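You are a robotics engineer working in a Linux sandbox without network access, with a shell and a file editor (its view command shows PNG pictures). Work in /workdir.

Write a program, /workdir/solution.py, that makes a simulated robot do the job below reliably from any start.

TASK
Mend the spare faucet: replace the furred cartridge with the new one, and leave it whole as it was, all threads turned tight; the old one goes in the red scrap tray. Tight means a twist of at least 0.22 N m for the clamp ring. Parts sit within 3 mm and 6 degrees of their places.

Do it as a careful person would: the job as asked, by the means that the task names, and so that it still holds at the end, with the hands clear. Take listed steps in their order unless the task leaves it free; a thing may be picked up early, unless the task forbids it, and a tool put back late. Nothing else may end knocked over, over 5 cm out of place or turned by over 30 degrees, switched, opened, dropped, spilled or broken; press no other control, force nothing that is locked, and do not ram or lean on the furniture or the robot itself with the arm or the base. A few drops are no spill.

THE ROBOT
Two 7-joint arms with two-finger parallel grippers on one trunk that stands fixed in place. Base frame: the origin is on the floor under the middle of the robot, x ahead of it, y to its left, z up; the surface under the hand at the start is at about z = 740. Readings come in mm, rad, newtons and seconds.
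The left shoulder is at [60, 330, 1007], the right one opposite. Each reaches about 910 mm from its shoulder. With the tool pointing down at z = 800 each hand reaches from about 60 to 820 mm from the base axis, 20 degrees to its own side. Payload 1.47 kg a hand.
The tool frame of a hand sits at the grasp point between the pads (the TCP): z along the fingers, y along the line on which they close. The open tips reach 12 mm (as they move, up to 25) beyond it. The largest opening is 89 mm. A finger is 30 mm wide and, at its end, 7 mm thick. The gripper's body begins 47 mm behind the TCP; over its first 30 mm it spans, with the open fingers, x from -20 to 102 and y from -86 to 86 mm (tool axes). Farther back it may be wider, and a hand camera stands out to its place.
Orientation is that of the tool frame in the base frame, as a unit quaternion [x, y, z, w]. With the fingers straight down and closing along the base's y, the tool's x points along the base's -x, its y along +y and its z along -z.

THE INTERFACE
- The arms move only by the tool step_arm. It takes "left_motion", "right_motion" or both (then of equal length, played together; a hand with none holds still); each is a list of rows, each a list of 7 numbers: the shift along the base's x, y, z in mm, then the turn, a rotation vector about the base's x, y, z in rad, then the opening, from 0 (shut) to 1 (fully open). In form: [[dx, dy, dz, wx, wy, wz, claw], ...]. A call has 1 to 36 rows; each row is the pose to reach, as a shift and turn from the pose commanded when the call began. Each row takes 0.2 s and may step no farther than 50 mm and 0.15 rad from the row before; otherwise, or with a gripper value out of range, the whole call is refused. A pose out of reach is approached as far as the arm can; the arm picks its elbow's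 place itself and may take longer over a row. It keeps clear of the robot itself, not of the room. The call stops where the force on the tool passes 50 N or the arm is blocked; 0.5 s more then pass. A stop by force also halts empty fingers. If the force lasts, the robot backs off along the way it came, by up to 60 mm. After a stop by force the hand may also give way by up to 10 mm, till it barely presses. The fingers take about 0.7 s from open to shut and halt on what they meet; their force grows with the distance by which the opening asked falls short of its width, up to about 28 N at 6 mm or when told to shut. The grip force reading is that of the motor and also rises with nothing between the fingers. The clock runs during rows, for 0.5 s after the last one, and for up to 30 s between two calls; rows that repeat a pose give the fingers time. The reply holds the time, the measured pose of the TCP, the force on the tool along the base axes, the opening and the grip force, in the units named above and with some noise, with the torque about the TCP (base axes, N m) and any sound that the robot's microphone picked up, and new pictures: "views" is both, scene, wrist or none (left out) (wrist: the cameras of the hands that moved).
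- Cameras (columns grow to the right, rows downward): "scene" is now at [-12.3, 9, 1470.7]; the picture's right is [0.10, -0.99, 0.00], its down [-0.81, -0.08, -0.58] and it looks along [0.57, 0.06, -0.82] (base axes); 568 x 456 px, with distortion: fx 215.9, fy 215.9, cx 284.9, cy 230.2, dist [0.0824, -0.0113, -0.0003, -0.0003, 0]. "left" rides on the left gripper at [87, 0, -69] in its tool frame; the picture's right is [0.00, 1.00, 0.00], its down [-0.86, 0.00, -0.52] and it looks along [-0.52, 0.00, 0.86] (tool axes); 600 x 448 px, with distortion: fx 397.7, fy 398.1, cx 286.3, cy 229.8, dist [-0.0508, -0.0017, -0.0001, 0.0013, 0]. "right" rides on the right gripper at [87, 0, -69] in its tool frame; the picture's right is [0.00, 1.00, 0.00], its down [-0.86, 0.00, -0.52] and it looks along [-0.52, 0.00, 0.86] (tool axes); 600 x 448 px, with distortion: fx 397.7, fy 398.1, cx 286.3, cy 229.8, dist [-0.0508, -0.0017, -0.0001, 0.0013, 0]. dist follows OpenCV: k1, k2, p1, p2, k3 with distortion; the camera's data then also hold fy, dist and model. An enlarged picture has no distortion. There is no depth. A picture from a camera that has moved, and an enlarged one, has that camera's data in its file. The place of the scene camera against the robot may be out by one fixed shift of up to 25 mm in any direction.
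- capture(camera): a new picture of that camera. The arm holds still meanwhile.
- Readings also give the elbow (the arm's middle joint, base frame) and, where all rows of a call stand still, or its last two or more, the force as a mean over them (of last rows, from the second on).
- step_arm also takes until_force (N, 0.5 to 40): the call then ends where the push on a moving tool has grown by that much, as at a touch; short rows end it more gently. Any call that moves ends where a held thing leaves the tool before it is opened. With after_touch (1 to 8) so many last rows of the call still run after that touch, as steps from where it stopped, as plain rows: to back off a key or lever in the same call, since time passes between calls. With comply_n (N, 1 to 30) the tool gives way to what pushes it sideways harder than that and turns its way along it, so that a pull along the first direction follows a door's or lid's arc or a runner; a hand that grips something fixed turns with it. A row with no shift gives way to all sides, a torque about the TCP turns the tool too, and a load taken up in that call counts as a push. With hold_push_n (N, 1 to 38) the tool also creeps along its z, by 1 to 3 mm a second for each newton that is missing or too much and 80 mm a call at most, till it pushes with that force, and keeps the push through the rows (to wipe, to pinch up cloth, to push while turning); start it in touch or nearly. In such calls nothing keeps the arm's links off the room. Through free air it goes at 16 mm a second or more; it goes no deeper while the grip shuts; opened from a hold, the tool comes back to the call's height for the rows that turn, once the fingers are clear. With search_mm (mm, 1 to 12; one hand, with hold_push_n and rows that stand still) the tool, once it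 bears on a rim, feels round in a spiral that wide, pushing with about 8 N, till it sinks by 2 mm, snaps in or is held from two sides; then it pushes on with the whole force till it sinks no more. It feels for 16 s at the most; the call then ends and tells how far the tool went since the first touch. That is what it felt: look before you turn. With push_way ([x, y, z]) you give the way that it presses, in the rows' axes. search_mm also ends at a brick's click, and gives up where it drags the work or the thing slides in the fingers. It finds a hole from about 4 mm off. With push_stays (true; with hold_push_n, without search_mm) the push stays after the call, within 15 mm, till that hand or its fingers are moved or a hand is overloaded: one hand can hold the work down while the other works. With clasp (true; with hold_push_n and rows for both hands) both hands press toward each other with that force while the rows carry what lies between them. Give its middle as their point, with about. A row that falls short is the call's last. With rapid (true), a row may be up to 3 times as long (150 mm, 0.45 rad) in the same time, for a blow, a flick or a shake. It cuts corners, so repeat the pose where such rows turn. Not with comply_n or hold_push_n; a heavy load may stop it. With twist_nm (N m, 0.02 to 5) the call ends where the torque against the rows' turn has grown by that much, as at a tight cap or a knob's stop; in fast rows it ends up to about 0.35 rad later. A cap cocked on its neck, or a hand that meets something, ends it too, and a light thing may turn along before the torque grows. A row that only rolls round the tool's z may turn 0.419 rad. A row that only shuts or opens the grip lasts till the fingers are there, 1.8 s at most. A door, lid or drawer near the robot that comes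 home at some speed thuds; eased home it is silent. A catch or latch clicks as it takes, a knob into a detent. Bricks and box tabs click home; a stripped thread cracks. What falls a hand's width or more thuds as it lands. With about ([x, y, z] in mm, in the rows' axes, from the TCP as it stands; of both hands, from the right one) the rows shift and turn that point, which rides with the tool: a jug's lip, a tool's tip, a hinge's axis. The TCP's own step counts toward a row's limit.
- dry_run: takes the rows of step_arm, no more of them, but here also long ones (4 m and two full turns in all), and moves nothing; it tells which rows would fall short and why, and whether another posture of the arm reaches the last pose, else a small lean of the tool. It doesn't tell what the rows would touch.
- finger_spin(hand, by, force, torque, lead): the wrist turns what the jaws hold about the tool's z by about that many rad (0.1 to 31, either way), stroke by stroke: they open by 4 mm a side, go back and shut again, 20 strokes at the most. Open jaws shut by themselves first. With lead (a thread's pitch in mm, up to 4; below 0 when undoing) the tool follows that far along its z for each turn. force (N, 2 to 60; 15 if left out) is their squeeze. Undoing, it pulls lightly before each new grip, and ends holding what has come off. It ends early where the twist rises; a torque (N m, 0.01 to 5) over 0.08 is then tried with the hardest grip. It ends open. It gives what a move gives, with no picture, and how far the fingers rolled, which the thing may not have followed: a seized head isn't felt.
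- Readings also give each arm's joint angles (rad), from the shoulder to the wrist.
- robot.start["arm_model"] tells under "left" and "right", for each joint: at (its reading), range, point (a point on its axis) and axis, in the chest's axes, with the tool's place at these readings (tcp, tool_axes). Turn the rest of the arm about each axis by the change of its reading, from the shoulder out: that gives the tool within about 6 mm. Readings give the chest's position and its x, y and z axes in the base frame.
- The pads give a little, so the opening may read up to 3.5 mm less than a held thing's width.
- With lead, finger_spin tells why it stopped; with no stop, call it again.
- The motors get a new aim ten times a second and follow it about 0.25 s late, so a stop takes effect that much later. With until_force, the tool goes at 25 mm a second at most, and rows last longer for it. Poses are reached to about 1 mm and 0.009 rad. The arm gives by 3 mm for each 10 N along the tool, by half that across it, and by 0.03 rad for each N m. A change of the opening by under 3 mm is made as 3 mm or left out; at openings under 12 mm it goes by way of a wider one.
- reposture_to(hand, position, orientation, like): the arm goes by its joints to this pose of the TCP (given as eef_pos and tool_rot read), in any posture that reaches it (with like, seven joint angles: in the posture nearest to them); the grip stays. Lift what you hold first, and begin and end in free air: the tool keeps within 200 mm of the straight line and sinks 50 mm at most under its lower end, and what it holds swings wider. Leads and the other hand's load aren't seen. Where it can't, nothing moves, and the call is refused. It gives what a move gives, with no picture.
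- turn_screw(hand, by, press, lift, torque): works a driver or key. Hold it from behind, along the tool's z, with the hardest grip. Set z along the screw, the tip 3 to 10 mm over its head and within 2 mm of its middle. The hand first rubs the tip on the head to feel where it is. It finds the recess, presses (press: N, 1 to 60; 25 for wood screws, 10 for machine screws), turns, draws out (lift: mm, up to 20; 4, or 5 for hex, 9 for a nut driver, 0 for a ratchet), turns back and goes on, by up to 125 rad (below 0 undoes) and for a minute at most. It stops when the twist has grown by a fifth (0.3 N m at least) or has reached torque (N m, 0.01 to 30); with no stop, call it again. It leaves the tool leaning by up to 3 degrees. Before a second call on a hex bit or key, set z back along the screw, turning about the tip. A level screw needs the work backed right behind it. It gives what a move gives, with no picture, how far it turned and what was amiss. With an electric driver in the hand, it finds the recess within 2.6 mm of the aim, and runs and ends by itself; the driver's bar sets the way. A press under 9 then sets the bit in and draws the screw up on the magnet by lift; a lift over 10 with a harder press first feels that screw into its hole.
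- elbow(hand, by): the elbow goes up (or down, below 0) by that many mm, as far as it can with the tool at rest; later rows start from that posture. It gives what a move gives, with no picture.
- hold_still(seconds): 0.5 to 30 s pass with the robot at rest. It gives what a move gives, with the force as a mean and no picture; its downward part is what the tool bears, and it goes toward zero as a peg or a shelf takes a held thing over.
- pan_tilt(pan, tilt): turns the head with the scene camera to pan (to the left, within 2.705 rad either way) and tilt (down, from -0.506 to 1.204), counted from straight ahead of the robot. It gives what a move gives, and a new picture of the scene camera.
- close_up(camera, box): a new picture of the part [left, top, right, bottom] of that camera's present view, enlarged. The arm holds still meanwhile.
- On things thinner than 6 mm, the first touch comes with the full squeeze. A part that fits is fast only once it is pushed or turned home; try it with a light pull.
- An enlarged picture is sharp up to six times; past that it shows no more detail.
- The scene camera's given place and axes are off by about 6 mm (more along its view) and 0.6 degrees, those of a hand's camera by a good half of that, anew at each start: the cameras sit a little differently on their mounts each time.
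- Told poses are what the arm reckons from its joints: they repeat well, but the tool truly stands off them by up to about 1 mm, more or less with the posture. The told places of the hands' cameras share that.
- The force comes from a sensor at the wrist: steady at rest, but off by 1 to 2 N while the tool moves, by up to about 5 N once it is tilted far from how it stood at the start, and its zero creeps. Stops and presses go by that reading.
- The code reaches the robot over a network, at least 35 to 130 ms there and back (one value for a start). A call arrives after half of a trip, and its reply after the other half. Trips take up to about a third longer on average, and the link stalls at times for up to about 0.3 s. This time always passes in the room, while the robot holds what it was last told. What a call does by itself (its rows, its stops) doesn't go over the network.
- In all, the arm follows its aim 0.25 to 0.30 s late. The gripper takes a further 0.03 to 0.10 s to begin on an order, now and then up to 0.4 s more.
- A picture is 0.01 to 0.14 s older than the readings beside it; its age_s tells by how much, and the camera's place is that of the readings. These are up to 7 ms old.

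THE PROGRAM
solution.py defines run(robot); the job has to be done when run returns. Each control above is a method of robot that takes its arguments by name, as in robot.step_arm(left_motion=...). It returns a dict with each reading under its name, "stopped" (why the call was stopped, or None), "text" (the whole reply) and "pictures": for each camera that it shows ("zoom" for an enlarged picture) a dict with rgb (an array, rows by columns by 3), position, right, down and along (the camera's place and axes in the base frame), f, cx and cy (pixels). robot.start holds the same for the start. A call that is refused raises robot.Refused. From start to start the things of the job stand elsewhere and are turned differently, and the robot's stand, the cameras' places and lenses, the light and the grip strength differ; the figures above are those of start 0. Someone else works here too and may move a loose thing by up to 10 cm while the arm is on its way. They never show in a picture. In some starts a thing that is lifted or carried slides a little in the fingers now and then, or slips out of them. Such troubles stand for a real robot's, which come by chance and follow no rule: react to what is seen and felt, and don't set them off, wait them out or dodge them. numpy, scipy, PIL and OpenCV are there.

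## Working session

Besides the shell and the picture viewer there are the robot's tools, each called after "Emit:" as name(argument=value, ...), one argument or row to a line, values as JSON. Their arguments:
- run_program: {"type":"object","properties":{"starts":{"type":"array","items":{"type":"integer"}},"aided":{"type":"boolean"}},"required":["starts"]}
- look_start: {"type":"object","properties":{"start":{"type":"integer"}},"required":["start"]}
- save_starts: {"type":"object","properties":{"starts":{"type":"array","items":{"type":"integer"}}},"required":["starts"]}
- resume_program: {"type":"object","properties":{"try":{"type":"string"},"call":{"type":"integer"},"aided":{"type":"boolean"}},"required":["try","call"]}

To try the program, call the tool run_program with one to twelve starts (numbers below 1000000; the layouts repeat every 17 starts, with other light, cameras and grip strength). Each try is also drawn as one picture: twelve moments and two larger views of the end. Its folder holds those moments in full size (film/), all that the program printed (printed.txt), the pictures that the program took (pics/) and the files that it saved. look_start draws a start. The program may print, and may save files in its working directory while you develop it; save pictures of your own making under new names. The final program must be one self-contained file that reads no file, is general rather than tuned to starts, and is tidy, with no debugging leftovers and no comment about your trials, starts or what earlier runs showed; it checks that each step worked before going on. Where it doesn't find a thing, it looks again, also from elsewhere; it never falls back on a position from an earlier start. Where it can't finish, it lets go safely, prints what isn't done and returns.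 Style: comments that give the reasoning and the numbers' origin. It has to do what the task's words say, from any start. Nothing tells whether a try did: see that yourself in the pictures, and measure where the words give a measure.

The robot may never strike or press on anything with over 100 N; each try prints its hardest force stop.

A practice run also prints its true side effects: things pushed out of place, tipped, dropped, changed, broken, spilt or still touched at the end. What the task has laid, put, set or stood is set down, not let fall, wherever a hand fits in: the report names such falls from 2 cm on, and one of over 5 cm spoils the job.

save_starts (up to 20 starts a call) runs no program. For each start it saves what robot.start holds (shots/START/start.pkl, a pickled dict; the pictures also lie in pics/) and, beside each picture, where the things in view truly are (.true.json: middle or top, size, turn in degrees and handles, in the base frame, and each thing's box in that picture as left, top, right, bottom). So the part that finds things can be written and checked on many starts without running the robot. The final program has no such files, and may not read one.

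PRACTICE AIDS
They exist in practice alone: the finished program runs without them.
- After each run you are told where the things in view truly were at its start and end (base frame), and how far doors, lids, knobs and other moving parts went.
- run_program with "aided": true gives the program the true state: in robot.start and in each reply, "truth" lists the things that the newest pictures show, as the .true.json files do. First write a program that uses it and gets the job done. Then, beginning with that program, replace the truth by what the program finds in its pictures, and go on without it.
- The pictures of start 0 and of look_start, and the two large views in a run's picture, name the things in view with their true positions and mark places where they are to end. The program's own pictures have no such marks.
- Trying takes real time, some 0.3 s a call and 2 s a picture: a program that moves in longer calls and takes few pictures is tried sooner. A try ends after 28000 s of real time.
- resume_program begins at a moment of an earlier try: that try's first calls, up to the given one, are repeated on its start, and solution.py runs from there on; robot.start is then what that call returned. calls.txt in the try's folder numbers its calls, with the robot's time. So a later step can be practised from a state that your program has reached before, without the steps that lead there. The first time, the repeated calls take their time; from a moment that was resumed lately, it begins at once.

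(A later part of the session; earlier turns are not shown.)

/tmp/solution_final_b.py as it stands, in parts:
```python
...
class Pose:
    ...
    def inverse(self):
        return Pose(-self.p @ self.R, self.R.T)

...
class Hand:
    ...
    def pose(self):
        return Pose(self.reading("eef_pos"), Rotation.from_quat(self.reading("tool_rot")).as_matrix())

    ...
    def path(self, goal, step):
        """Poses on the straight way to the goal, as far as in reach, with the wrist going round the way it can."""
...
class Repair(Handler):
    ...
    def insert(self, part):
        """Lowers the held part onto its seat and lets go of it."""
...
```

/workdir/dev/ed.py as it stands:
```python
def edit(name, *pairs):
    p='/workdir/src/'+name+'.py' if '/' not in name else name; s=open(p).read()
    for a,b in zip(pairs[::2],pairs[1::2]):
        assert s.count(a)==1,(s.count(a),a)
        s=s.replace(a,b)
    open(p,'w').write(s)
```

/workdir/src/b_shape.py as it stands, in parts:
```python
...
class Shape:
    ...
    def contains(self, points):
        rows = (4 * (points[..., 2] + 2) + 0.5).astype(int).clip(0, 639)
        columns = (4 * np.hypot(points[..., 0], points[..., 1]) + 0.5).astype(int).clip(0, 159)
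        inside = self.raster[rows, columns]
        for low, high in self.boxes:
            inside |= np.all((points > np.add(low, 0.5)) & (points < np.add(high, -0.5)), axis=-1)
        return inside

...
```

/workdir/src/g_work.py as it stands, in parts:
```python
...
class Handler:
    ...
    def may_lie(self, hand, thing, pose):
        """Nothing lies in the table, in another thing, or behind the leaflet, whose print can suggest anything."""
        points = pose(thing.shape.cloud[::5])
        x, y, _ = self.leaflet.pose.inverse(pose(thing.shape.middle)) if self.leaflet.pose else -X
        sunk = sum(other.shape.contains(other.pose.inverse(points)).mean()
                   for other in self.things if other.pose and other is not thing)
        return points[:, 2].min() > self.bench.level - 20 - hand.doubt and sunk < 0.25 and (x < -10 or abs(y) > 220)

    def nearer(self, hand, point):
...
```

```bash
cd /workdir; cat src/e_hand.py src/f_bench.py
```

```text
# ------------------------------------------------------------------------------------------ things

ON_FOOT, ON_TOP, ON_SIDE = AXES, turn(np.pi * X), turn(np.pi / 2 * Y)
# On its side, the lever's arm slopes down from the 19 mm hub to its 9 mm half width in 85 mm: by 7 degrees.
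LEVER_RESTS = (ON_FOOT, ON_TOP) + tuple(turn(7 * DEG * Y) @ turn(side * np.pi / 2 * X) for side in (-1, 1))
RED, BRASS, BLUE = 2, 16, 112  # hues, of 180


@dataclass(eq=False)
class Thing:
    name: str
    shape: Shape
    hue: int = None          # None for grey things and chrome
    rests: tuple = (ON_FOOT,)  # the ways in which it can lie on a table
    pose: Pose = None        # where it was last seen, if it should still be there
    spot: np.ndarray = None  # where to begin a search for it

    @property
    def focus(self):
        """The middle, in its own frame, and the radius of what a close look has to show."""
        return self.shape.middle, self.shape.radius + 12

    def resting(self, R, spot):
        """Its pose with these axes, its middle over a spot and its lowest point on it."""
        return Pose(spot - (*(R @ self.shape.middle)[:2], (self.shape.cloud @ R[2]).min()), R)

    def turned(self, pose, pitch):
        """A pose in all the ways that it can face, with its far end going round in steps of about a pitch."""
        if self.shape.round and abs(pose.R[2, 2]) > 0.99:
            return [pose]
        return [pose.moved(spin=angle * Z, about=self.shape.middle)
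                for angle in spread(0, 2 * np.pi, 1.3 * pitch / self.shape.radius)[1:]]

    def headings(self, hand):
        """Two to look along, as from one side it may be hidden or melt into its ground."""
        return [hand.usual, -hand.usual]

    def lookalikes(self, pose):
        """Other poses that may be taken for this one."""
        return []

    def has_colour(self, view, pose):
        # Over half of a coloured thing's picture has its hue; chrome mirrors a little of the colours round it.
        share = view.share_of(self.hue, self.shape, pose)
        return share < 0.3 if self.hue is None else share > 0.25

    def is_in(self, view, sighting):
        """Chance scatters the weight by 0.4; eight times that allows for the many poses that are compared."""
        return sighting.weight > 3.2 and self.has_colour(view, sighting.pose)


class Faucet(Thing):
    """The body with those parts that are known to be home."""

    def build(self, parts):
        self.parts, self.shape = list(parts), BODY
        for part in parts:
            self.shape = self.shape.topped(part.shape, part.seat)
            part.pose = None

    @property
    def focus(self):
        return (self.shape.cloud[:, 2].max() - 20) * Z, 55

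    def has_colour(self, view, pose):
        return True

    def seats(self, part):
        """Whether a part is down on its seat, be it fastened or not."""
        off = self.pose.moved(part.seat * Z).inverse @ part.pose
        return apart(off.p, (0, 0)) < 5 and abs(off.p[2]) < part.proud + 3 and off.tilt < 10 * DEG


@dataclass(eq=False)
class Part(Thing):
    taker: str = "right"  # the hand that brings it to where it is to end
    width: float = 0     # between the fingers, in the grasp by which it is mounted
    tips: float = 2      # height of the finger tips over its foot in that grasp
    handles: list = ()   # where else it can be held; the first of them leaves room for that grasp
    seat: float = 0      # height of its foot over the faucet's, when it is home
    proud: float = 0     # how far over that it comes to rest before it is fastened
    pitch: float = 0     # of its thread, if it has one
    press: float = None  # the opening at which the finger tips press it home, if it snaps on

    def grasp(self, heading=0.0):
        """The tool's pose in the part's frame for the grasp by which it is mounted."""
        return Pose((self.tips + tip_reach(self.width)) * Z, facing(heading))

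    def aim(self, R):
        """The best heading for taking it, if it matters: the camera has to be out of the way of what follows."""
        if self.shape.round:
            return bearing(R[:, 2]) if abs(R[2, 2]) < 0.75 else None
        return bearing(R[:, 0] if R[2, 2] > 0.75 else -R[:, 0])

    def headings(self, hand):
        if self.shape.round or abs(self.pose.R[2, 2]) > 0.75:
            return super().headings(hand)
        ways = [bearing(side * self.pose.R[:, 2]) for side in (-1, 1)]  # on its side, the lever shows best face on
        return [heading for heading in ways if hand.strain(facing(heading)) < 2.65]

    def lookalikes(self, pose):
        """The lever's hub looks much the same whichever way the arm points; its slope is set by how it rests."""
        swivelled = [] if self.shape.round else [pose @ Pose(R=turn(angle * Z)) for angle in spread(12, 348, 3) * DEG]
        return [other for other in swivelled if abs(other.R[2, 0] - pose.R[2, 0]) < 0.1]

    def levelled(self, R):
        """These axes tipped into the nearest way of resting."""
        ups = [rest[2] for rest in self.rests]
        if self.shape.round:
            ups = [np.hypot(*up[:2]) * level(bearing(R[2])) + up[2] * Z for up in ups]
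        return turn(swing(R @ max(ups, key=lambda up: up @ R[2]), Z)) @ R

    def tipped(self, pose, most, step):
        """A pose with those that lean from it by up to so many degrees."""
        leans = spread(-most, most, step)
        return [pose.moved(spin=spin * DEG, about=self.shape.middle)
                for spin in grid(leans, leans, [0]) if np.linalg.norm(spin) <= 1.15 * most]

    def grasps(self, usual):
        """Tool poses that take it as it lies, each with the width between the fingers and a cost."""
        cloud, aim = self.pose(self.shape.cloud), self.aim(self.pose.R)
        # The tips go well past a handle, which leaves some hold if the part slides; the fingers are 71 mm long.
        deepest = max(cloud[:, 2].min() + 1, cloud[:, 2].max() - 65)
        points = [((x, y, max(z - 12, deepest)), 200 if k else 100)
                  for k, (x, y, z) in enumerate(self.pose(self.handles))]
        if self.pose.R[2, 2] > 0.75:
            points.append((self.pose(self.tips * Z), 0))
        for (point, cost), off in product(points, spread(-180, 180, 15 if aim is None else 90)[1:] * DEG):
            upright = Pose(point, facing(off + (usual if aim is None else aim)))
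            x, y, z = upright.inverse(cloud).T
            between = y[(np.abs(x) < 15) & (z < 0)]
            width, crosswise = np.ptp(between), aim is not None and abs(np.sin(off)) > 0.5
            for lean in spread(-36, 36, 18) * DEG if width < 89 - 10 else ():
                # A leaning finger dips a corner, 15 mm from its middle.
                tips = upright @ Pose((0, between.min() + width / 2, -15 * abs(np.sin(lean))), turn(lean * Y))
                awkward = 150 * crosswise + 15 * abs(off) + 220 * abs(lean)
                yield tips @ Pose(-tip_reach(width) * Z), width, cost + awkward


# ------------------------------------------------------------------------------------------- hands

POSTURE = [0.0, -0.65, -0.3, 2.2, -0.2, 1.55, -1.8]  # of an arm at home, with the elbow up


class Link:
    """The robot, with its latest readings."""

    def __init__(self, robot):
        self.robot, self.now = robot, robot.start
        self.snapped = False

    def __call__(self, control, **arguments):
        try:
            reply = getattr(self.robot, control)(**arguments)
        except self.robot.Refused as refusal:
            raise Setback(f"the robot refused: {refusal}") from refusal
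        if "left_eef_pos" in reply:
            self.now = reply
        self.snapped |= any(line.startswith("heard") and "snap" in line for line in reply["text"].splitlines())
        return reply


class Hand:
    def __init__(self, link, side):
        self.link, self.side = link, side
        self.sign = 1 if side == "left" else -1
        self.shoulder = np.add(link.now["chest position"], link.now["arm_model"][side]["point"][0])
        self.usual = self.sign * np.pi / 2  # a heading with the wrist well within its range
        self.home = Pose(self.shoulder + (270, self.sign * 150, 75), facing(self.usual))  # out of the head's view
        self.claw, self.spare = 1.0, 0  # the opening asked for, and by how much there is room to open from a grip
        self.part, self.held = None, None  # what it holds, and that part's pose in the tool frame
        self.lens = View(link.now["pictures"][side])
        self.mount = self.pose.inverse @ self.lens.camera
        self.correction = Pose()
        self.doubt = 10.0  # mm by which the camera's told place may be out, until it is calibrated

    def reading(self, name):
        return self.link.now[f"{self.side}_{name}"]

    @property
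    def pose(self):
        return Pose(self.reading("eef_pos"), Rotation.from_quat(self.reading("tool_rot")).as_matrix())

    @property
    def opening(self):
        return self.reading("gripper_width")

    @property
    def wrist(self):
        return self.reading("joint angles")[6]

    @property
    def heading(self):
        """Counted through whole turns: the last joint reads about -2.5 rad at heading 0."""
        rough = self.sign * (self.wrist + 2.5)
        return rough + wrap(attitude(self.pose.R)[0] - rough)

    def easiest(self, R):
        """The heading with the last joint in the middle of its range; it is 1 rad more with the fingers level."""
        return self.sign * (2.5 + max(self.sign * -attitude(R)[1][0], 0) / (np.pi / 2))

    def wound(self, R):
        """The heading of these tool axes as the wrist would take it: within half a turn of the easiest."""
        return self.easiest(R) + wrap(attitude(R)[0] - self.easiest(R))

    def strain(self, R):
        return abs(self.wound(R) - self.easiest(R))

    def overreach(self, point, fingers=-Z):
        """How far out of reach a point is. The wrist is 247 behind the TCP and 76 aside; the arm is 648 long."""
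        arm = point - 247 * fingers - self.shoulder
        return apart(arm, (0, 0)) - 76 - np.sqrt(np.maximum(635 ** 2 - arm[..., 2] ** 2, 0))

    def reaches(self, pose):
        """The last joint's range is 3.05 rad either way; the rest of it is left for the arm's own posture."""
        return self.overreach(pose.p, pose.R[:, 2]) < 0 and self.strain(pose.R) < 2.65

    def drawn_in(self, pose):
        """A pose, moved toward the shoulder at its height if it is out of reach."""
        return pose.moved(-max(self.overreach(pose.p, pose.R[:, 2]), 0) * level(bearing(pose.p - self.shoulder)))

    def cloud(self, *openings):
        """Points of the hand in the tool frame, with the fingers at each of these openings."""
        return np.vstack([finger_cloud(round(opening))[::3] for opening in openings] + [PALM])

    def path(self, goal, step):
        """Poses on the straight way to the goal, as far as in reach, with the wrist going round the way it can."""
        start = self.pose
        first, first_tip, last, tip = self.heading, attitude(start.R)[1], self.wound(goal.R), attitude(goal.R)[1]
        angle = abs(last - first) + np.linalg.norm(tip - first_tip)
        count = int(max(np.linalg.norm(goal.p - start.p) / step, angle / 0.14)) + 1  # a row may turn by 0.15
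        return [self.drawn_in(Pose(start.p + s * (goal.p - start.p),
                                   turn(first_tip + s * (tip - first_tip)) @ facing(first + s * (last - first))))
                for s in np.arange(1, count + 1) / count]

    def play(self, steps, **options):
        """Runs rows of shift and turn. Tells whether one of the options' stops ended them."""
        rows = [[*map(float, step), self.claw] for step in steps]
        stopped = self.link("step_arm", **{self.side + "_motion": rows}, **options)["stopped"] or ""
        if self.part and ("left the tool" in stopped or self.opening < 2):
            part, self.part = self.part, None
            part.spot = (self.pose @ self.held)(part.shape.middle)
            raise Setback(f"the {part.name} slipped out of the fingers")
        if stopped and not options:
            raise Setback(f"the {self.side} hand was stopped: {stopped}")
        return bool(stopped)

    def move(self, goal, step=40, **options):
        """Goes straight to a pose, in rows of so many mm. Tells whether one of the options' stops ended it."""
        for _ in range(8):
            start, poses = self.pose, self.path(goal, step)
            count = 20 if abs(self.wound(goal.R) - self.heading) > 1.5 else 36  # under half a turn a call
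            if self.play([np.r_[pose.p - start.p, Rotation.from_matrix(pose.R @ start.R.T).as_rotvec()]
                          for pose in poses[:count]], **options):
                return True
            # Rows count from the pose last asked for, which lies deeper after pressing: what is left is made up for.
            if len(poses) <= count and np.linalg.norm(self.pose.p - poses[-1].p) < 3:
                return False
        raise Setback(f"the {self.side} arm falls short")

    def feel(self, goal):
        """Goes to a pose until something is touched. A stop takes 0.25 s, which at 10 mm/s adds about 8 N."""
        return self.move(goal, 2, until_force=3.5)

    def back_off(self):
        self.move(self.pose @ Pose(-60 * Z), 5, until_force=20)

    def straighten(self):
        """Rows leave the elbow free to drift, so it is brought back before a joint runs out of its range."""
        if abs(self.reading("joint angles")[2] - POSTURE[2]) > 0.35:
            self.link("reposture_to", hand=self.side, position=self.reading("eef_pos"),
                      orientation=self.reading("tool_rot"), like=POSTURE)

    def spin(self, angle, rise=0.0, step=0.4, **options):
        """Rolls about the upright, anticlockwise from above."""
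        count = int(abs(angle) / step) + 1
        return self.play([(0, 0, rise * s, 0, 0, angle * s) for s in np.arange(1, count + 1) / count], **options)

    def open(self, opening):
        self.part, self.claw = None, float(min(opening / 89, 1))
        self.play(np.zeros((2, 6)))

    def grip(self, width):
        self.claw = 0.0
        self.play(np.zeros((3, 6)))
        if not max(width - 6, 2) < self.opening < width + 3:  # the pads give by up to 3.5 mm
            raise Setback(f"the fingers shut to {self.opening:.0f} mm instead of {width:.0f}")

    def look(self, point, radius):
        """An enlarged picture of a ball round this point."""
        self.lens.camera = self.pose @ self.mount
        half = max(radius * self.lens.scale(point), 38) * np.array([4 / 3, 1])  # sharp up to six times
        half = np.minimum(half, self.lens.size / 2)
        centre = self.lens.project(point).clip(half, self.lens.size - half)
        box = [int(round(edge)) for edge in (*(centre - half), *(centre + half))]
        return View(self.link("close_up", camera=self.side, box=box)["pictures"]["zoom"], self.correction)


# ------------------------------------------------------------------------------------------- table

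CELL = 2  # mm
CELLS = grid(np.arange(150, 1050, CELL), np.arange(-800, 800, CELL), [0]).reshape(450, 800, 3)  # all within reach


def cells_of(points):
    index = ((points[..., :2] - CELLS[0, 0, :2]) / CELL + 0.5).astype(int).clip(0, np.subtract(CELLS.shape[:2], 1))
    return index[..., 0], index[..., 1]


def room(mask):
    """For each cell of a mask, the distance to the nearest one outside it."""
    return CELL * cv2.distanceTransform(mask.astype(np.uint8), cv2.DIST_L2, 5).clip(0, 1e4)


def patches(mask):
    """The connected parts of a mask, the largest first."""
    count, labels, stats, _ = cv2.connectedComponentsWithStats(mask.astype(np.uint8))
    return [labels == k for k in sorted(range(1, count), key=lambda k: -stats[k, cv2.CC_STAT_AREA])[:8]]


class Bench:
    """The table from above, as the scene camera shows it."""

    def __init__(self, link):
        self.link = link
        self.level = 740.0        # roughly, until it has been touched
        self.shift = np.zeros(3)  # by which things appear displaced in the scene camera
        self.first = None         # the picture that later ones are compared with
        self.free = self.table = np.zeros(CELLS.shape[:2], bool)

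    def look(self, anchor=None):
        """Takes a new picture. On an anchor, a thing that a hand has just seen, the camera's error is measured."""
        self.view = View(self.link("pan_tilt", pan=0.0, tilt=0.95)["pictures"]["scene"])
        if anchor:
            across = spread(-48, 48, 3)  # 25 mm of fixed shift, and the mount's play seen from 0.9 m
            for seen in peaks(self.view, anchor.shape, [anchor.pose], grid(across, across, [0]), 3, 1):
                self.shift, self.first = seen.p - anchor.pose.p, None
        self.rgb = self.view.sample(self.view.rgb, CELLS + self.level * Z + self.shift)
        self.first = self.rgb if self.first is None else self.first
        self.chart()

    def chart(self):
        """The free top is made of large areas without edges, and the table is their hull."""
        shade = np.log(cv2.GaussianBlur(self.rgb.astype(np.float32), (0, 0), 2) + 15)
        slope = np.hypot(*np.gradient(shade, CELL, axis=(0, 1))).max(axis=2)
        # The limit is a step of 9 % under that blur. Areas are larger than a tray and don't connect through chinks.
        areas = [area for area in patches(room(slope < 0.009) > 14) if area.sum() * CELL ** 2 > 200 ** 2]
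        if not areas:
            raise Setback("no table is in sight")
        ahead = apart(CELLS, (600, 0)) < 400
        tone = np.median(shade[max(areas, key=lambda area: area[ahead].sum())])
        self.free = room(~np.any([area for area in areas if abs(np.median(shade[area]) - tone) < 0.4], axis=0)) < 20
        hull = cv2.convexHull(cv2.findNonZero(self.free.astype(np.uint8)))
        self.table = cv2.fillConvexPoly(np.zeros(self.free.shape, np.uint8), hull, 1) > 0

    def places(self, mask, step):
        """Points of the table top within a mask, about a step apart."""
        every = slice(None, None, round(step / CELL))
        return CELLS[every, every][(mask & self.table)[every, every]] + self.level * Z

    def stands_out(self, shape, pose):
        """How well a thing explains a gap in the free top, which should show round it and never behind it."""
        eye = self.view.camera.p - self.shift
        rays = pose(shape.cloud) - eye
        shown = np.ones_like(self.free)
        shown[cells_of(eye + rays * (self.level - eye[2]) / rays[:, 2:])] = False
        gaps, free = room(shown)[self.table], self.free[self.table]
        return free[(gaps > 20) & (gaps < 50)].mean() - 2 * free[gaps <= CELL].mean()  # 20 is left for its shadow

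    def poses_of(self, shape, yaws):
        """Where a large thing may stand, the likeliest place first."""
        middle = np.array([650, 0, self.level])
        shifts = self.places(room(self.free) < 20, 8) + self.shift - middle
        near = grid(spread(-8, 8, 2), spread(-8, 8, 2), [0])
        rough = peaks(self.view, shape, [Pose(middle, turn(yaw * Z)) for yaw in yaws], shifts, 8, 12)
        return sorted((pose.moved(-self.shift) for pose in rough), reverse=True, key=lambda pose:
                      scan(self.view, shape, pose, self.shift + near, 2.5).max() * self.stands_out(shape, pose))

    def hints(self, thing):
        """Where the picture suggests a thing: the faucet by its lines, others by their colour or by a change."""
        if isinstance(thing, Faucet):
            return [pose.p for pose in self.poses_of(thing.shape, spread(-np.pi, np.pi, 4 * DEG))]
        change = cv2.GaussianBlur(cv2.absdiff(self.rgb, self.first).max(axis=2), (0, 0), 3)
        mask = change > 0.15 * np.median(self.rgb[self.free]) if thing.hue is None else coloured(self.rgb, thing.hue)
        return [CELLS[patch].mean(axis=0) + self.level * Z for patch in patches(room(mask & self.table) > 4)]
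```

```bash
cd /workdir; python3 - <<'E'
import sys; sys.path.insert(0,'dev')
from ed import edit
edit('g_work', '''        x, y, _ = self.leaflet.pose.inverse(pose(thing.shape.middle)) if self.leaflet.pose else -X
        sunk = sum(other.shape.contains(other.pose.inverse(points)).mean()
                   for other in self.things if other.pose and other is not thing)
        return points[:, 2].min() > self.bench.level - 20 - hand.doubt and sunk < 0.25 and (x < -10 or abs(y) > 220)
''', '''        if self.leaflet.pose:
            x, y, _ = self.leaflet.pose.inverse(pose(thing.shape.middle))
            if x > -10 and abs(y) < 220:
                return False
        sunk = sum(other.shape.contains(other.pose.inverse(points)).mean()
                   for other in self.things if other.pose and other is not thing)
        return points[:, 2].min() > self.bench.level - 20 - hand.doubt and sunk < 0.25
''')
E
nproc; (python3 dev/t54.py 0 > /tmp/t54_0.txt 2>&1 &) ; (python3 dev/t54.py 1 > /tmp/t54_1.txt 2>&1 &); cat src/d_view.py; sed -n 1,200p src/b_shape.py
```

```text
2


# ------------------------------------------------------------------------------------------ vision

SUNK = 8  # mm by which a line may seem to lie behind a known thing and still show, as where a part rests on it


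class View:
    """A picture with its camera and its edges."""

    def __init__(self, picture, correction=Pose()):
        self.rgb = np.ascontiguousarray(picture["rgb"])
        self.size = np.array(self.rgb.shape[1::-1])
        self.told = Pose(picture["position"], np.column_stack([picture[k] for k in ("right", "down", "along")]))
        self.camera = self.told @ correction
        self.f = np.array([picture["f"], picture.get("fy", picture["f"])])
        self.centre = np.array([picture["cx"], picture["cy"]])
        self.dist = np.array(picture.get("dist", np.zeros(5)), float)
        self.depth = np.full(self.size[::-1] // 4 + 1, 1e4, np.float32)  # of known things, per 4 x 4 pixels
        smooth = cv2.GaussianBlur(self.rgb.astype(np.float32), (0, 0), 1.0)
        gx, gy = (cv2.Sobel(smooth, cv2.CV_32F, *order, scale=1 / 8) for order in ((1, 0), (0, 1)))
        # Edge power, and edge direction as a doubled angle, since chrome may be lighter or darker than its ground.
        self.edges = np.dstack([(gx * gx + gy * gy).mean(2), (gx * gx - gy * gy).mean(2), (2 * gx * gy).mean(2)])
        # Most of a picture is smooth, so its median power is that of the grain.
        self.grain = 4 * max(float(np.median(self.edges[..., 0])), 0.1)
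        self.fields = {}

    def project(self, points):
        return self.pixels(self.camera.inverse(points))

    def pixels(self, local):
        """Where points that are given in the camera's frame show."""
        xy = local[..., :2] / np.maximum(local[..., 2:], 1)
        if self.dist.any():
            k1, k2, p1, p2, k3 = self.dist.astype(xy.dtype)
            x, y = np.moveaxis(xy.clip(-1.6, 1.6), -1, 0)
            r2 = x * x + y * y
            radial = 1 + r2 * (k1 + r2 * (k2 + r2 * k3))
            xy = np.stack([x * radial + 2 * p1 * x * y + p2 * (r2 + 2 * x * x),
                           y * radial + p1 * (r2 + 2 * y * y) + 2 * p2 * x * y], axis=-1)
        return xy * self.f.astype(xy.dtype) + self.centre.astype(xy.dtype)

    def sample(self, image, points):
        """The values of an image of this view at a 2-D array of points."""
        return cv2.remap(image, self.project(points).astype(np.float32), None, cv2.INTER_LINEAR)

    def scale(self, point):
        """Pixels per mm at this place."""
        return self.f[0] / max(self.camera.inverse(point)[2], 1)

    def cells(self, points):
        """Which points lie in the picture, with their depth cells and their depths."""
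        pixels = self.project(points)
        inside = np.all((pixels > 2) & (pixels < self.size - 3), axis=1)
        return inside, tuple((pixels[inside] / 4).astype(int).T[::-1]), self.camera.inverse(points[inside])[:, 2]

    def hide(self, cloud):
        """Notes a known thing, so that no lines are expected behind it."""
        inside, cells, depths = self.cells(cloud)
        if inside.any():
            depth = np.full_like(self.depth, 1e4)
            np.minimum.at(depth, cells, depths)
            gap = 2 * int(0.3 * self.f[0] / depths.min() + 0.7) + 1  # closes the 2 mm between the points
            self.depth = np.minimum(self.depth, cv2.erode(depth, np.ones((gap, gap), np.uint8)))

    def shows(self, points):
        """The indices of those points that lie in the picture and not behind a known thing."""
        inside, cells, depths = self.cells(points)
        return np.flatnonzero(inside)[depths < self.depth[cells] + SUNK]

    def trace(self, shape, pose, spacing):
        """The shape's lines that face the camera: points in its own frame, their pixels, and the normals there."""
        points, ways = shape.outline(pose.inverse(self.camera.p), spacing)
        pixels = self.project(pose(points))
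        along = self.project(pose(points + 0.1 * ways)) - pixels
        return points, pixels, along[:, ::-1] * (1, -1) / (np.linalg.norm(along, axis=1, keepdims=True) + 1e-9)

    def field(self, blur):
        """Edge directions, all clear edges counting the same, spread over so many pixels; then the depth."""
        blur = max(round(2 * blur), 1) / 2
        if blur not in self.fields:
            power = self.edges[..., :1]
            # Less the power round about, sharp lines are left; soft shadows and reflections drop out.
            sharp = np.maximum(1 - 0.7 * cv2.GaussianBlur(power, (0, 0), 3)[..., None] / (power + 1e-6), 0)
            ways = cv2.GaussianBlur(self.edges[..., 1:] * sharp / (power + self.grain), (0, 0), blur)
            self.fields[blur] = np.dstack([ways, self.depth.repeat(4, 0).repeat(4, 1)[:len(ways), :ways.shape[1]]])
        return self.fields[blur]

    def match(self, pixels, normals, reach):
        """For each point of a line, the offset in pixels to the best edge within reach, and that edge's clarity."""
        steps = np.arange(-np.ceil(reach) - 1, np.ceil(reach) + 1.1, 0.5)
        spots = (pixels[:, None] + steps[:, None] * normals[:, None]).astype(np.float32)
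        power, cos2, sin2 = np.moveaxis(cv2.remap(self.edges, spots, None, cv2.INTER_CUBIC), -1, 0)
        nx, ny = normals.T[..., None]
        across = cos2 * (nx * nx - ny * ny) + sin2 * 2 * nx * ny
        before, here, after, power = across[:, :-2], across[:, 1:-1], across[:, 2:], np.abs(power[:, 1:-1])
        clarity = np.where((here > before) & (here >= after) & (here > 0.6 * power), here / (power + self.grain), 0)
        offset = steps[1:-1] + 0.25 * (before - after) / np.minimum(before - 2 * here + after, -1e-9)
        best = np.argmax(clarity * np.maximum(here, 0) ** 0.15 * np.exp(-(steps[1:-1] / reach) ** 2), axis=1)
        rows = np.arange(len(pixels))
        return offset[rows, best].clip(steps[0], steps[-1]), clarity[rows, best]

    def share_of(self, hue, shape, pose):
        """How much of the shape's picture has this hue, or for None any strong colour."""
        points = pose(shape.cloud[::7])
        shown = points[self.shows(points)]
        return coloured(self.sample(self.rgb, shown[None]), hue).mean() if len(shown) else 0.0


def coloured(rgb, hue):
    """Where a picture is strongly coloured, within 6 of this hue (of 180), or in any hue for None."""
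    h, s, v = np.moveaxis(cv2.cvtColor(rgb, cv2.COLOR_RGB2HSV).astype(int), -1, 0)
    strong = (s > 110) & (v > 25)  # table, plate and chrome stay below this under any light
    return strong if hue is None else strong & (np.abs((h - hue + 90) % 180 - 90) <= 6)


def says(pixels, normals, cell):
    """Each point's direction, as a doubled angle, and its say in the judging of a pose.

    Lines that fall together in a cell of so many pixels count once, and all directions have an
    equal say; else any long straight edge would pass for a slim shape.
    """
    nx, ny = normals.T
    ways = np.c_[nx * nx - ny * ny, 2 * nx * ny]
    single = np.unique(pixels // cell, axis=0, return_index=True)[1]
    say = np.zeros(len(ways))
    say[single] = 1 / (np.maximum(ways[single] @ ways[single].T, 0) ** 4).sum(axis=1).clip(2)
    return ways, say


def scan(view, shape, pose, shifts, pitch):
    """How well the shape's lines lie on edges for each of these shifts, which are a pitch apart."""
    points, pixels, normals = view.trace(shape, pose, max(1.5, 0.7 * pitch))
    blur = min(0.55 * pitch * view.scale(pose(shape.middle)), 20)
    ways, say = says(pixels, normals, 2 * blur)
    local = np.float32(view.camera.inverse(pose(points[say > 0]))) + np.float32(shifts @ view.camera.R)[:, None]
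    found = cv2.remap(view.field(blur), view.pixels(local), None, cv2.INTER_NEAREST if blur > 2 else cv2.INTER_LINEAR)
    weights = np.float32(ways * say[:, None])[say > 0]
    agreement = found[..., 0] * weights[:, 0] + found[..., 1] * weights[:, 1]
    return (agreement * (local[..., 2] < found[..., 2] + SUNK)).sum(axis=1) / np.linalg.norm(say)


@dataclass
class Sighting:
    pose: Pose
    quality: float = 0.0  # the share of the expected lines that lie on an edge
    count: int = 0        # points on those lines

    @property
    def weight(self):
        """Evidence beyond what clutter gives by chance, which is about a fifth of the lines."""
        return (self.quality - 0.2) * np.sqrt(self.count)


def weightiest(sightings):
    return max(sightings, key=lambda sighting: sighting.weight)


def fit(view, shape, pose, shifts, spins):
    """Pulls the shape's lines onto the edges, moving it only along and about the given axes."""
    shifts, spins = np.reshape(shifts, (-1, 3)), np.reshape(spins, (-1, 3)) / 30  # a unit moves a rim by about 1 mm
    units = np.eye(len(shifts) + len(spins))

    def changed(step):
        return pose.moved(step[:len(shifts)] @ shifts, step[len(shifts):] @ spins, shape.middle)

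    for reach in (2.0, 2.0, 1.4, 1.0, 0.7, 0.5):
        lines = view.trace(shape, pose, 1.5)
        shown = view.shows(pose(lines[0]))
        if len(shown) < 30:
            return Sighting(pose)
        points, pixels, normals = (values[shown] for values in lines)
        scale = view.scale(pose(shape.middle))
        offsets, clarity = view.match(pixels, normals, max(reach * scale, 1.5))
        nudged = np.array([view.project(changed(0.1 * unit)(points)) for unit in units])
        slopes = ((nudged - pixels) * normals).sum(axis=2).T / (0.1 * scale)
        misses, step = offsets / scale, np.zeros(len(units))
        for _ in range(6):  # least squares that gives up on points which don't agree with the rest
            trust = clarity / (1 + ((misses - slopes @ step) / (0.4 * reach)) ** 2) ** 2
            step = np.linalg.solve(slopes.T * trust @ slopes + 0.2 * units, slopes.T * trust @ misses)
        pose = changed(step)
    on_edge = np.exp(-((misses - slopes @ step) / max(0.35, 0.8 / scale)) ** 4)
    say = says(pixels, normals, scale)[1]
    return Sighting(pose, float(np.average(clarity * on_edge, weights=say)), np.count_nonzero(say))


def peaks(view, shape, poses, shifts, pitch, count):
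    """The best few of these poses and shifts, no two of them in the same place."""
    scores = np.array([scan(view, shape, pose, shifts, pitch) for pose in poses])
    found = []
    while len(found) < count and scores.max(initial=0) > 0:
        which, where = np.unravel_index(scores.argmax(), scores.shape)
        found.append(poses[which].moved(shifts[where]))
        scores[:, np.linalg.norm(shifts - shifts[where], axis=1) < 2.5 * pitch] = 0
    return found


def settle(view, shape, poses, side, depth, spins):
    """Turns the best of some rough poses into a sighting.

    They may be out by so much across and along the view; with no depth given, they keep their height.
    """
    sight = poses[0](shape.middle) - view.camera.p
    frame = turn(swing(-Z, sight / np.linalg.norm(sight))) if depth else AXES
    for pitch, side, depth in ((2.0, side, depth), (0.8, 2.4, min(depth, 6))):
        across = spread(-side, side, pitch)
        shifts = grid(across, across, spread(-depth, depth, 3 * pitch)) @ frame.T
        if not shape.round:
            poses = [pose.moved(spin=a * pitch / shape.radius * Z, about=shape.middle)
                     for pose in poses for a in (-2, 0, 2)]
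        poses = peaks(view, shape, poses, shifts, pitch, 1) or poses[:1]
    return fit(view, shape, poses[0], AXES if depth else (X, Y), spins)


def camera_correction(views, poses, height):
    """How the camera truly sits against its told place, from one thing seen from several sides.

    The thing stands still at a known height, so the right correction is the one under which all
    sightings agree. Returns the correction and the misfit that is left, in mm.
    """
    seen = [view.camera.inverse @ pose for view, pose in zip(views, poses)]

    def misfit(guess):
        placed = [view.told @ Pose(guess[:3], turn(guess[3:])) @ pose for view, pose in zip(views, seen)]
        spots = np.array([pose.p for pose in placed])
        yaws = np.array([wrap(pose.yaw - placed[0].yaw) for pose in placed])
        # Scaled by what to expect: 0.4 mm and 0.3 degrees of a sighting, 3 mm and 0.3 degrees of the mount.
        return np.r_[(spots - (*spots.mean(axis=0)[:2], height)).ravel() / 0.4, (yaws - yaws.mean()) / (0.3 * DEG),
                     guess[:3] / 3, guess[3:] / (0.3 * DEG)]

    best = least_squares(misfit, np.zeros(6), x_scale=[1] * 3 + [0.005] * 3)
    return Pose(best.x[:3], turn(best.x[3:])), 0.4 * np.sqrt(np.mean(best.fun[:3 * len(views)] ** 2))

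# ------------------------------------------------------------------------------------------ shapes

def box_surface(low, high, step=2.0):
    points = grid(*(spread(a, b, step) for a, b in zip(low, high)))
    return points[np.any((points == low) | (points == high), axis=1)]


def rectangle(x0, x1, y, z, corner=0):
    """The sides of a level rectangle, without its rounded corners; the one at x0 comes last."""
    return [((x0 + corner, -y, z), (x1 - corner, -y, z)), ((x0 + corner, y, z), (x1 - corner, y, z)),
            ((x1, corner - y, z), (x1, y - corner, z)), ((x0, corner - y, z), (x0, y - corner, z))]


def on_card(y0, y1, low, high):
    """The sides of a rectangle on the leaflet, which leans back by 27 degrees; the level ones come first."""
    foot, head = (turn(27 * DEG * Y) @ Z * up + np.outer((y0, y1), Y) for up in (low, high))
    return [foot, head, *zip(foot, head)]


@dataclass(eq=False)
class Shape:
    """Solids of revolution about z and boxes, with the lines that show on them."""

    sections: list = field(default_factory=list)   # closed outlines of (radius, height), anticlockwise
    circles: list = field(default_factory=list)    # (radius, height) of creases
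    shoulders: list = field(default_factory=list)  # (radius, height, rounding): centre line of a rounded top edge
    boxes: list = field(default_factory=list)      # opposite corners
    lines: list = field(default_factory=list)      # ends of straight edges
    dots: list = field(default_factory=list)       # (centre, radius) of level marks
    sheets: list = field(default_factory=list)     # two straight edges with a flat sheet between them

    def topped(self, other, height):
        """This shape with another one standing on its axis at that height."""
        up = height * Z
        return Shape(self.sections + [np.add(s, (0, height)) for s in other.sections],
                     self.circles + [(r, h + height) for r, h in other.circles],
                     self.shoulders + [(r, h + height, k) for r, h, k in other.shoulders],
                     self.boxes + [box + up for box in other.boxes],
                     self.lines + [line + up for line in other.lines],
                     self.dots + [(centre + up, r) for centre, r in other.dots])

    @property
    def round(self):
        return not self.lines

    def rims(self):
        """Each straight piece of the sections, as (radius, height) of both its ends."""
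        return [ends for s in self.sections for ends in zip(np.array(s, float), np.roll(s, -1, axis=0))]

    @cached_property
    def cloud(self):
        """Points of the surface, 2 mm apart."""
        points = [box_surface(*box) for box in self.boxes]
        points += [np.linspace(np.linspace(*a, 240), np.linspace(*b, 240), 160).reshape(-1, 3) for a, b in self.sheets]
        for a, b in self.rims():
            for r, h in np.linspace(a, b, int(np.linalg.norm(b - a) / 2) + 1, endpoint=False):
                points.append(r * level(spread(0, 2 * np.pi, 2 / max(r, 1))) + h * Z)
        return np.vstack(points)

    @cached_property
    def middle(self):
        return (self.cloud.min(axis=0) + self.cloud.max(axis=0)) / 2

    @cached_property
    def radius(self):
        return np.linalg.norm(self.cloud - self.middle, axis=1).max()

    @cached_property
    def raster(self):
        """The cross-section at 4 cells per mm, shrunk by 0.5 mm so that no line hides itself."""
        raster = np.zeros((640, 160), np.uint8)
        for section in self.sections:
            cv2.fillPoly(raster, [np.round(4 * np.add(section, (0, 2))).astype(np.int32)], 1)
        return cv2.erode(raster, np.ones((5, 5), np.uint8)) > 0

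    def contains(self, points):
        rows = (4 * (points[..., 2] + 2) + 0.5).astype(int).clip(0, 639)
        columns = (4 * np.hypot(points[..., 0], points[..., 1]) + 0.5).astype(int).clip(0, 159)
        inside = self.raster[rows, columns]
        for low, high in self.boxes:
            inside |= np.all((points > np.add(low, 0.5)) & (points < np.add(high, -0.5)), axis=-1)
        return inside

    def outline(self, eye, spacing):
        """Points and directions of the creases and contours that an eye at this place sees."""
        points, ways = [], []
        for centre, r in [(h * Z, r) for r, h in self.circles] + self.dots:
            angles = spread(0, 2 * np.pi, min(spacing / r, 0.8))[1:]
            points.append(r * level(angles) + centre)
            ways.append(level(angles + np.pi / 2))
        for r, h, rounding in self.shoulders:
            # A rounded edge shows a contour where its normal is square to the line of sight.
            out = level(spread(0, 2 * np.pi, spacing / (r + rounding))[1:])
            across, up = out @ eye - r, eye[2] - h
            rise = np.arctan2(up, across) - np.sign(up) * np.arccos(np.minimum(rounding / np.hypot(across, up), 1))
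            rim = out * (r + rounding * np.cos(rise))[:, None] + np.outer(h + rounding * np.sin(rise), Z)
            real = (rise > 0) & (rise < np.pi / 2)
            points.append(rim[real])
            ways.append((np.roll(rim, -1, axis=0) - np.roll(rim, 1, axis=0))[real])
        lines = list(self.lines)
        for (r, h0), (r1, h1) in self.rims():
            if r == r1 and h1 - h0 > 4 and np.hypot(*eye[:2]) > r:  # an outer wall is grazed on both sides
                for out in r * level(bearing(eye) + np.arccos(r / np.hypot(*eye[:2])) * np.array([-1, 1])):
                    lines.append((out + h0 * Z, out + h1 * Z))
        for a, b in lines:
            way = np.subtract(b, a)
            count = max(1, round(np.linalg.norm(way) / spacing))
            points.append(a + np.outer((np.arange(count) + 0.5) / count, way))
            ways.append(np.tile(way, (count, 1)))
        points, ways = np.vstack(points), np.vstack(ways)
        sight = (eye - points) / np.linalg.norm(eye - points, axis=1, keepdims=True)
        steps = np.r_[1:30:0.8, 30:130:2.0]
        seen = ~self.contains(points[:, None] + steps[:, None] * sight[:, None]).any(axis=1)
        return points[seen], ways[seen] / np.linalg.norm(ways[seen], axis=1, keepdims=True)


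# The things' dimensions, measured in calibrated pictures. Each has its origin in the middle of its
# foot; the faucet's spout and the lever's arm point along x.
BODY = Shape([[(0, 12), (30, 12), (30, 17), (27, 20), (27, 88), (20, 88), (20, 100), (19, 100), (19, 66), (0, 66)]],
             circles=[(30, 17), (27, 20), (27, 88), (20, 100), (19, 100)],
             boxes=[((-55, -70, 0), (125, 70, 11.8)), ((20, -10, 48), (112, 10, 76))],  # plate and spout
             lines=rectangle(-55, 125, 70, 12))
CARTRIDGE = Shape([[(0, 0), (16.5, 0), (17.5, 1), (17.5, 35), (12.5, 35), (12.5, 54.5), (11.5, 56), (6, 56), (6, 76),
                    (4.5, 78), (0, 78)]],
                  circles=[(17.5, 1), (17.5, 35), (12.5, 35), (12.5, 54.5), (11.5, 56), (6, 56), (6, 76), (4.5, 78)])
RING = Shape([[(20, 0), (23.5, 0), (23.5, 16), (13.1, 16), (13.1, 11), (20, 11)]],
             circles=[(23.5, 16), (13.1, 16), (13.1, 11), (23.5, 0), (20, 0)])
DOME = Shape([[(25, 0), (27, 0), (27, 20), (26.2, 24.2), (23.8, 27.8), (20.2, 30.2), (16, 31), (13.5, 31), (13.5, 27.5),
               (24.5, 21)]],
             circles=[(13.5, 31), (13.5, 27.5), (25, 0), (27, 0), (24.5, 21)], shoulders=[(16, 20, 11)])
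LEVER = Shape([[(7.7, 0), (18, 0), (19, 1), (19, 26), (17, 28), (0, 28), (0, 20), (6.5, 20), (6.5, 2)]],
              circles=[(17, 28), (19, 25.8), (19, 1), (18, 0), (7.7, 0)],
              boxes=[((15, -8.6, 18.4), (85, 8.6, 25.6))],
              lines=rectangle(18, 84.5, 8.5, 24.8)[:3] + rectangle(18, 84.5, 8.5, 19.2)[:3]
              + rectangle(18, 83, 6.8, 26)[:2]  # the arm's edges are rounded, so its flat top shows too
              + [((x, y, 19), (x, y, 25)) for x in (17.5, 84.5) for y in (-8.5, 8.5)],
              dots=[((0, 6, 28.2), 3), ((0, -6, 28.2), 3)])
TRAY = Shape(boxes=[((-67, -77, 0), (67, 77, 4)), ((-70, -80, 0), (-67, 80, 30)), ((67, -80, 0), (70, 80, 30)),
                    ((-70, -80, 0), (70, -77, 30)), ((-70, 77, 0), (70, 80, 30))],
             lines=rectangle(-70, 70, 80, 30, corner=14))
# The leaflet is an A3 card. Its edges may be faint against the table, but its black panel shows under any light.
CARD, PANEL = on_card(-210, 210, 0, 297), on_card(-193, -61, 10, 113)
LEAFLET = Shape(lines=CARD + PANEL, sheets=[CARD[:2]])


def tip_reach(opening):
    """How far the finger tips stand beyond the TCP; measured by touch, as they shut along arcs."""
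    return np.interp(opening, (0, 12, 26, 38, 46, 54, 70, 89), (24.3, 25.3, 25, 24.5, 23.4, 22.3, 18.7, 12.2))


@lru_cache(maxsize=None)
def finger_cloud(opening):
    """Both fingers in the tool frame: 30 mm wide, 7 mm thick at the tip and thicker toward the knuckle."""
    x, out, back = box_surface((-15, 0, 0), (15, 8, 50)).T
    finger = np.c_[x, opening / 2 + out * (1 + back / 30), tip_reach(opening) - back]
    return np.vstack([finger, finger * (1, -1, 1)])


# The rest of the hand, from the robot's description: the two linkages, the body, then camera and wrist.
PALM = np.vstack([box_surface((-16, 30, -77), (16, 86, -30), 6), box_surface((-16, -86, -77), (16, -30, -30), 6),
                  box_surface((-20, -60, -77), (102, 60, -47), 6), box_surface((-45, -50, -200), (110, 50, -77), 8)])
```

```bash
cd /workdir; ls runs | tail -8; for r in $(ls -d runs/05[4-9]*); do echo == $r; cut -c1-220 $r/log.txt | tail -40; done
```

```text
052_start81008
052_start81009
052_start81010
052_start81011
052_start81012
053_start81012
054_start81012
055_start81012
== runs/054_start81012
[769] see that the furred cartridge is still in the tray
[788] confirm scrap tray True [534.3 299.  739.6] err [ 1.3  0.  -0.4] yaw 0.1 q [ 0.3  0.1 -0.2] 0.81/326 0.92/326 cpu 0.4
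[796] confirm faucet True [482.5  -3.7 739.6] err [ 0.3  0.5 -0.5] tilt 0.0/0 yaw -0.3 q [0.4 0.2 0.3] 0.62/790 cpu 0.5
[801] search furred cartridge at [1020.5  -57.8] 1 False  cpu 4.4
[809] search furred cartridge at [1020.5  -57.8] 2 False  cpu 4.7
[821] search furred cartridge at [567.6 318. ] 1 True err [ 0.7  0.4 -0.2] tilt 0.0/0 0.64/293 cpu 5.3
[827] confirm furred cartridge True [534.2 299.  743.5] err [ 0.2  1.  -0.5] tilt 0.0/0 q [ 0.3  0.1 -0.2] 0.64/296 cpu 0.2
[827] END cpu 19.928164356
== runs/055_start81012
  File "solution.py", line 1340, in insist
    step()
    ~~~~^^
  File "solution.py", line 1544, in mount
    self.fetch(self.right, part, self.holds_well)
    ~~~~~~~~~~^^^^^^^^^^^^^^^^^^^^^^^^^^^^^^^^^^^
  File "solution.py", line 1451, in fetch
    holder = self.take(hand, part)
  File "solution.py", line 1435, in take
    self.grip(hand, part)
    ~~~~~~~~~^^^^^^^^^^^^
  File "solution.py", line 1599, in g
    r = f(self, *a, **k)
  File "solution.py", line 1177, in grip
    raise Setback(f"there was no room for the fingers at the {part.name}")
<run_path>.Setback: there was no room for the fingers at the lever

During handling of the above exception, another exception occurred:

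Traceback (most recent call last):
  File "solution.py", line 1649, in run
    (globals().get('experiment') or _run)(robot)
    ~~~~~~~~~~~~~~~~~~~~~~~~~~~~~~~~~~~~~^^^^^^^
  File "solution.py", line 1705, in experiment
    _go_on(j, s, 1)
    ~~~~~~^^^^^^^^^
  File "solution.py", line 1693, in _go_on
    if not j.insist(step): return _p('FAILED', name)
           ~~~~~~~~^^^^^^
  File "solution.py", line 1668, in _ins
    r = _insist(self, step); _STEP[0] += 1
  File "solution.py", line 1343, in insist
    print("Setback:", setback)
    ~~~~~^^^^^^^^^^^^^^^^^^^^^
  File "solution.py", line 1677, in print
    if 'nowhere' in _SAME[-1] or _SAME[-3:] == [_SAME[-1]] * 3 and 'INJ' not in _SAME[-1]: raise KeyError('dev stop')
                                                                                           ^^^^^^^^^^^^^^^^^^^^^^^^^^
KeyError: 'dev stop'

[1236] END cpu 209.184107715
```

```bash
cd /workdir; cut -c1-220 runs/055_start81012/log.txt | head -60; ls runs/055_start81012 runs/055_start81012/film
```

```text
[769] fit the lever
[789] confirm faucet True [482.2  -3.5 739.6] err [ 0.   0.6 -0.4] tilt 0.0/0 yaw -0.3 q [0.4 0.2 0.3] 0.64/782 cpu 0.5
[794] search lever at [ 733. -240.] 1 False  0.33/265!c0.00 0.16/261!c0.00 cpu 14.6
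[816] search lever at [ 733. -240.] -1 False  0.27/321!c0.00 0.18/395!c0.00 cpu 12.5
[843] search lever at [602.3 -23.1] 1 False  0.16/386!c0.00 cpu 12.4
[858] search lever at [602.3 -23.1] 2 False  0.38/180!c0.08 0.25/230!c0.01 cpu 14.0
[877] search lever at [ 711.8 -240.8] 1 False  0.37/296!c0.00 0.27/156!c0.00 cpu 14.0
[895] search lever at [ 711.8 -240.8] 2 True err [-1.1 -1.5 10.8] tilt 93.0/89 yaw -0.4 0.40/314 cpu 11.3
[918] confirm lever True [ 696.  -241.6  758.5] err [-1.4 -0.5 -0.5] tilt 90.0/89 yaw -0.4 q [ 0.4  0.9 -0.6] 0.34/171!c0.00 0.58/403 0.62/397 cpu 1.8
[943] drag right lever hand [ 681.7 -277.4  783.3] hd -300 z [-0.   0.5 -0.9] F [0.4, -0.4, -0.8] part [ 676.  -291.6  758.5] cpu 0.3
[943] *** Setback: there was no room for the fingers at the lever
[978] confirm lever False   q [ 0.6  1.  -0.9] 0.10/283!c0.00 0.15/390!c0.00 cpu 1.3
[988] confirm faucet True [482.6  -4.  739.6] err [ 0.3  0.2 -0.4] tilt 0.0/0 yaw -0.2 q [ 1.1  0.3 -0.5] 0.60/784 cpu 0.5
[992] search lever at [ 711.6 -290.5] 1 False  0.33/306!c0.00 0.26/381!c0.00 cpu 14.4
[1014] search lever at [ 711.6 -290.5] -1 False  cpu 12.7
[1042] search lever at [602.6 -22.8] 1 False  0.21/386!c0.00 cpu 13.6
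[1059] search lever at [602.6 -22.8] 2 False  0.25/318!c0.03 0.32/182!c0.07 0.28/284!c0.03 cpu 16.3
[1080] search lever at [ 713.3 -240.2] 1 False  0.33/150!c0.00 0.18/278!c0.00 cpu 14.4
[1098] search lever at [ 713.3 -240.2] 2 True err [ 0.4 -0.6 10.7] tilt 93.4/89 yaw 3.8 0.43/319 cpu 13.9
[1124] confirm lever True [ 697.6 -239.8  758.5] err [-0.8 -1.  -0.5] tilt 90.0/89 yaw 0.5 q [ 0.3  0.9 -0.4] 0.53/76!c0.00 0.60/398 0.60/400 cpu 2.0
[1148] drag right lever hand [ 681.6 -285.8  790.3] hd -270 z [ 0.2  0.7 -0.7] F [1.0, -0.1, -0.8] part [ 677.6 -289.8  758.5] cpu 0.3
[1148] *** Setback: there was no room for the fingers at the lever
[1183] confirm lever False   q [ 0.5  0.9 -0.6] 0.15/385!c0.01 0.12/304!c0.00 cpu 1.5
[1193] confirm faucet True [482.5  -4.3 739.6] err [ 0.3 -0.1 -0.4] tilt 0.0/0 yaw -0.3 q [ 0.7  0.2 -0.1] 0.60/775 cpu 0.5
[1198] search lever at [ 713.2 -290. ] 1 True err [-0.3 -0.6 -0.4] tilt 0.0/0 yaw -0.8 0.74/450 cpu 15.7
[1214] confirm lever True [ 693.1 -249.6  739.6] err [-0.3 -0.  -0.4] tilt 0.0/0 yaw -0.6 q [ 0.2  0.8 -0.2] 0.84/453 cpu 1.6
[1236] drag right lever hand [ 674.7 -295.5  795.4] hd -300 z [ 0.5  0.3 -0.8] F [2.7, 1.3, 4.6] part [ 673.1 -299.6  739.6] cpu 0.3
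[1236] *** Setback: there was no room for the fingers at the lever
[1236] EXC Traceback (most recent call last):
  File "solution.py", line 1340, in insist
    step()
    ~~~~^^
  File "solution.py", line 1544, in mount
    self.fetch(self.right, part, self.holds_well)
    ~~~~~~~~~~^^^^^^^^^^^^^^^^^^^^^^^^^^^^^^^^^^^
  File "solution.py", line 1451, in fetch
    holder = self.take(hand, part)
  File "solution.py", line 1435, in take
    self.grip(hand, part)
    ~~~~~~~~~^^^^^^^^^^^^
  File "solution.py", line 1599, in g
    r = f(self, *a, **k)
  File "solution.py", line 1177, in grip
    raise Setback(f"there was no room for the fingers at the {part.name}")
<run_path>.Setback: there was no room for the fingers at the lever

During handling of the above exception, another exception occurred:

Traceback (most recent call last):
  File "solution.py", line 1649, in run
    (globals().get('experiment') or _run)(robot)
    ~~~~~~~~~~~~~~~~~~~~~~~~~~~~~~~~~~~~~^^^^^^^
  File "solution.py", line 1705, in experiment
    _go_on(j, s, 1)
    ~~~~~~^^^^^^^^^
  File "solution.py", line 1693, in _go_on
    if not j.insist(step): return _p('FAILED', name)
           ~~~~~~~~^^^^^^
  File "solution.py", line 1668, in _ins
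    r = _insist(self, step); _STEP[0] += 1
runs/055_start81012:
calls.txt
data.pkl
film
film.png
log.txt
pics
printed.txt
solution.py
state.pkl

runs/055_start81012/film:
00_766s.png
01_781s.png
02_826s.png
03_888s.png
04_939s.png
05_959s.png
06_1011s.png
07_1035s.png
08_1091s.png
09_1165s.png
10_1226s.png
11_1236s.png
```

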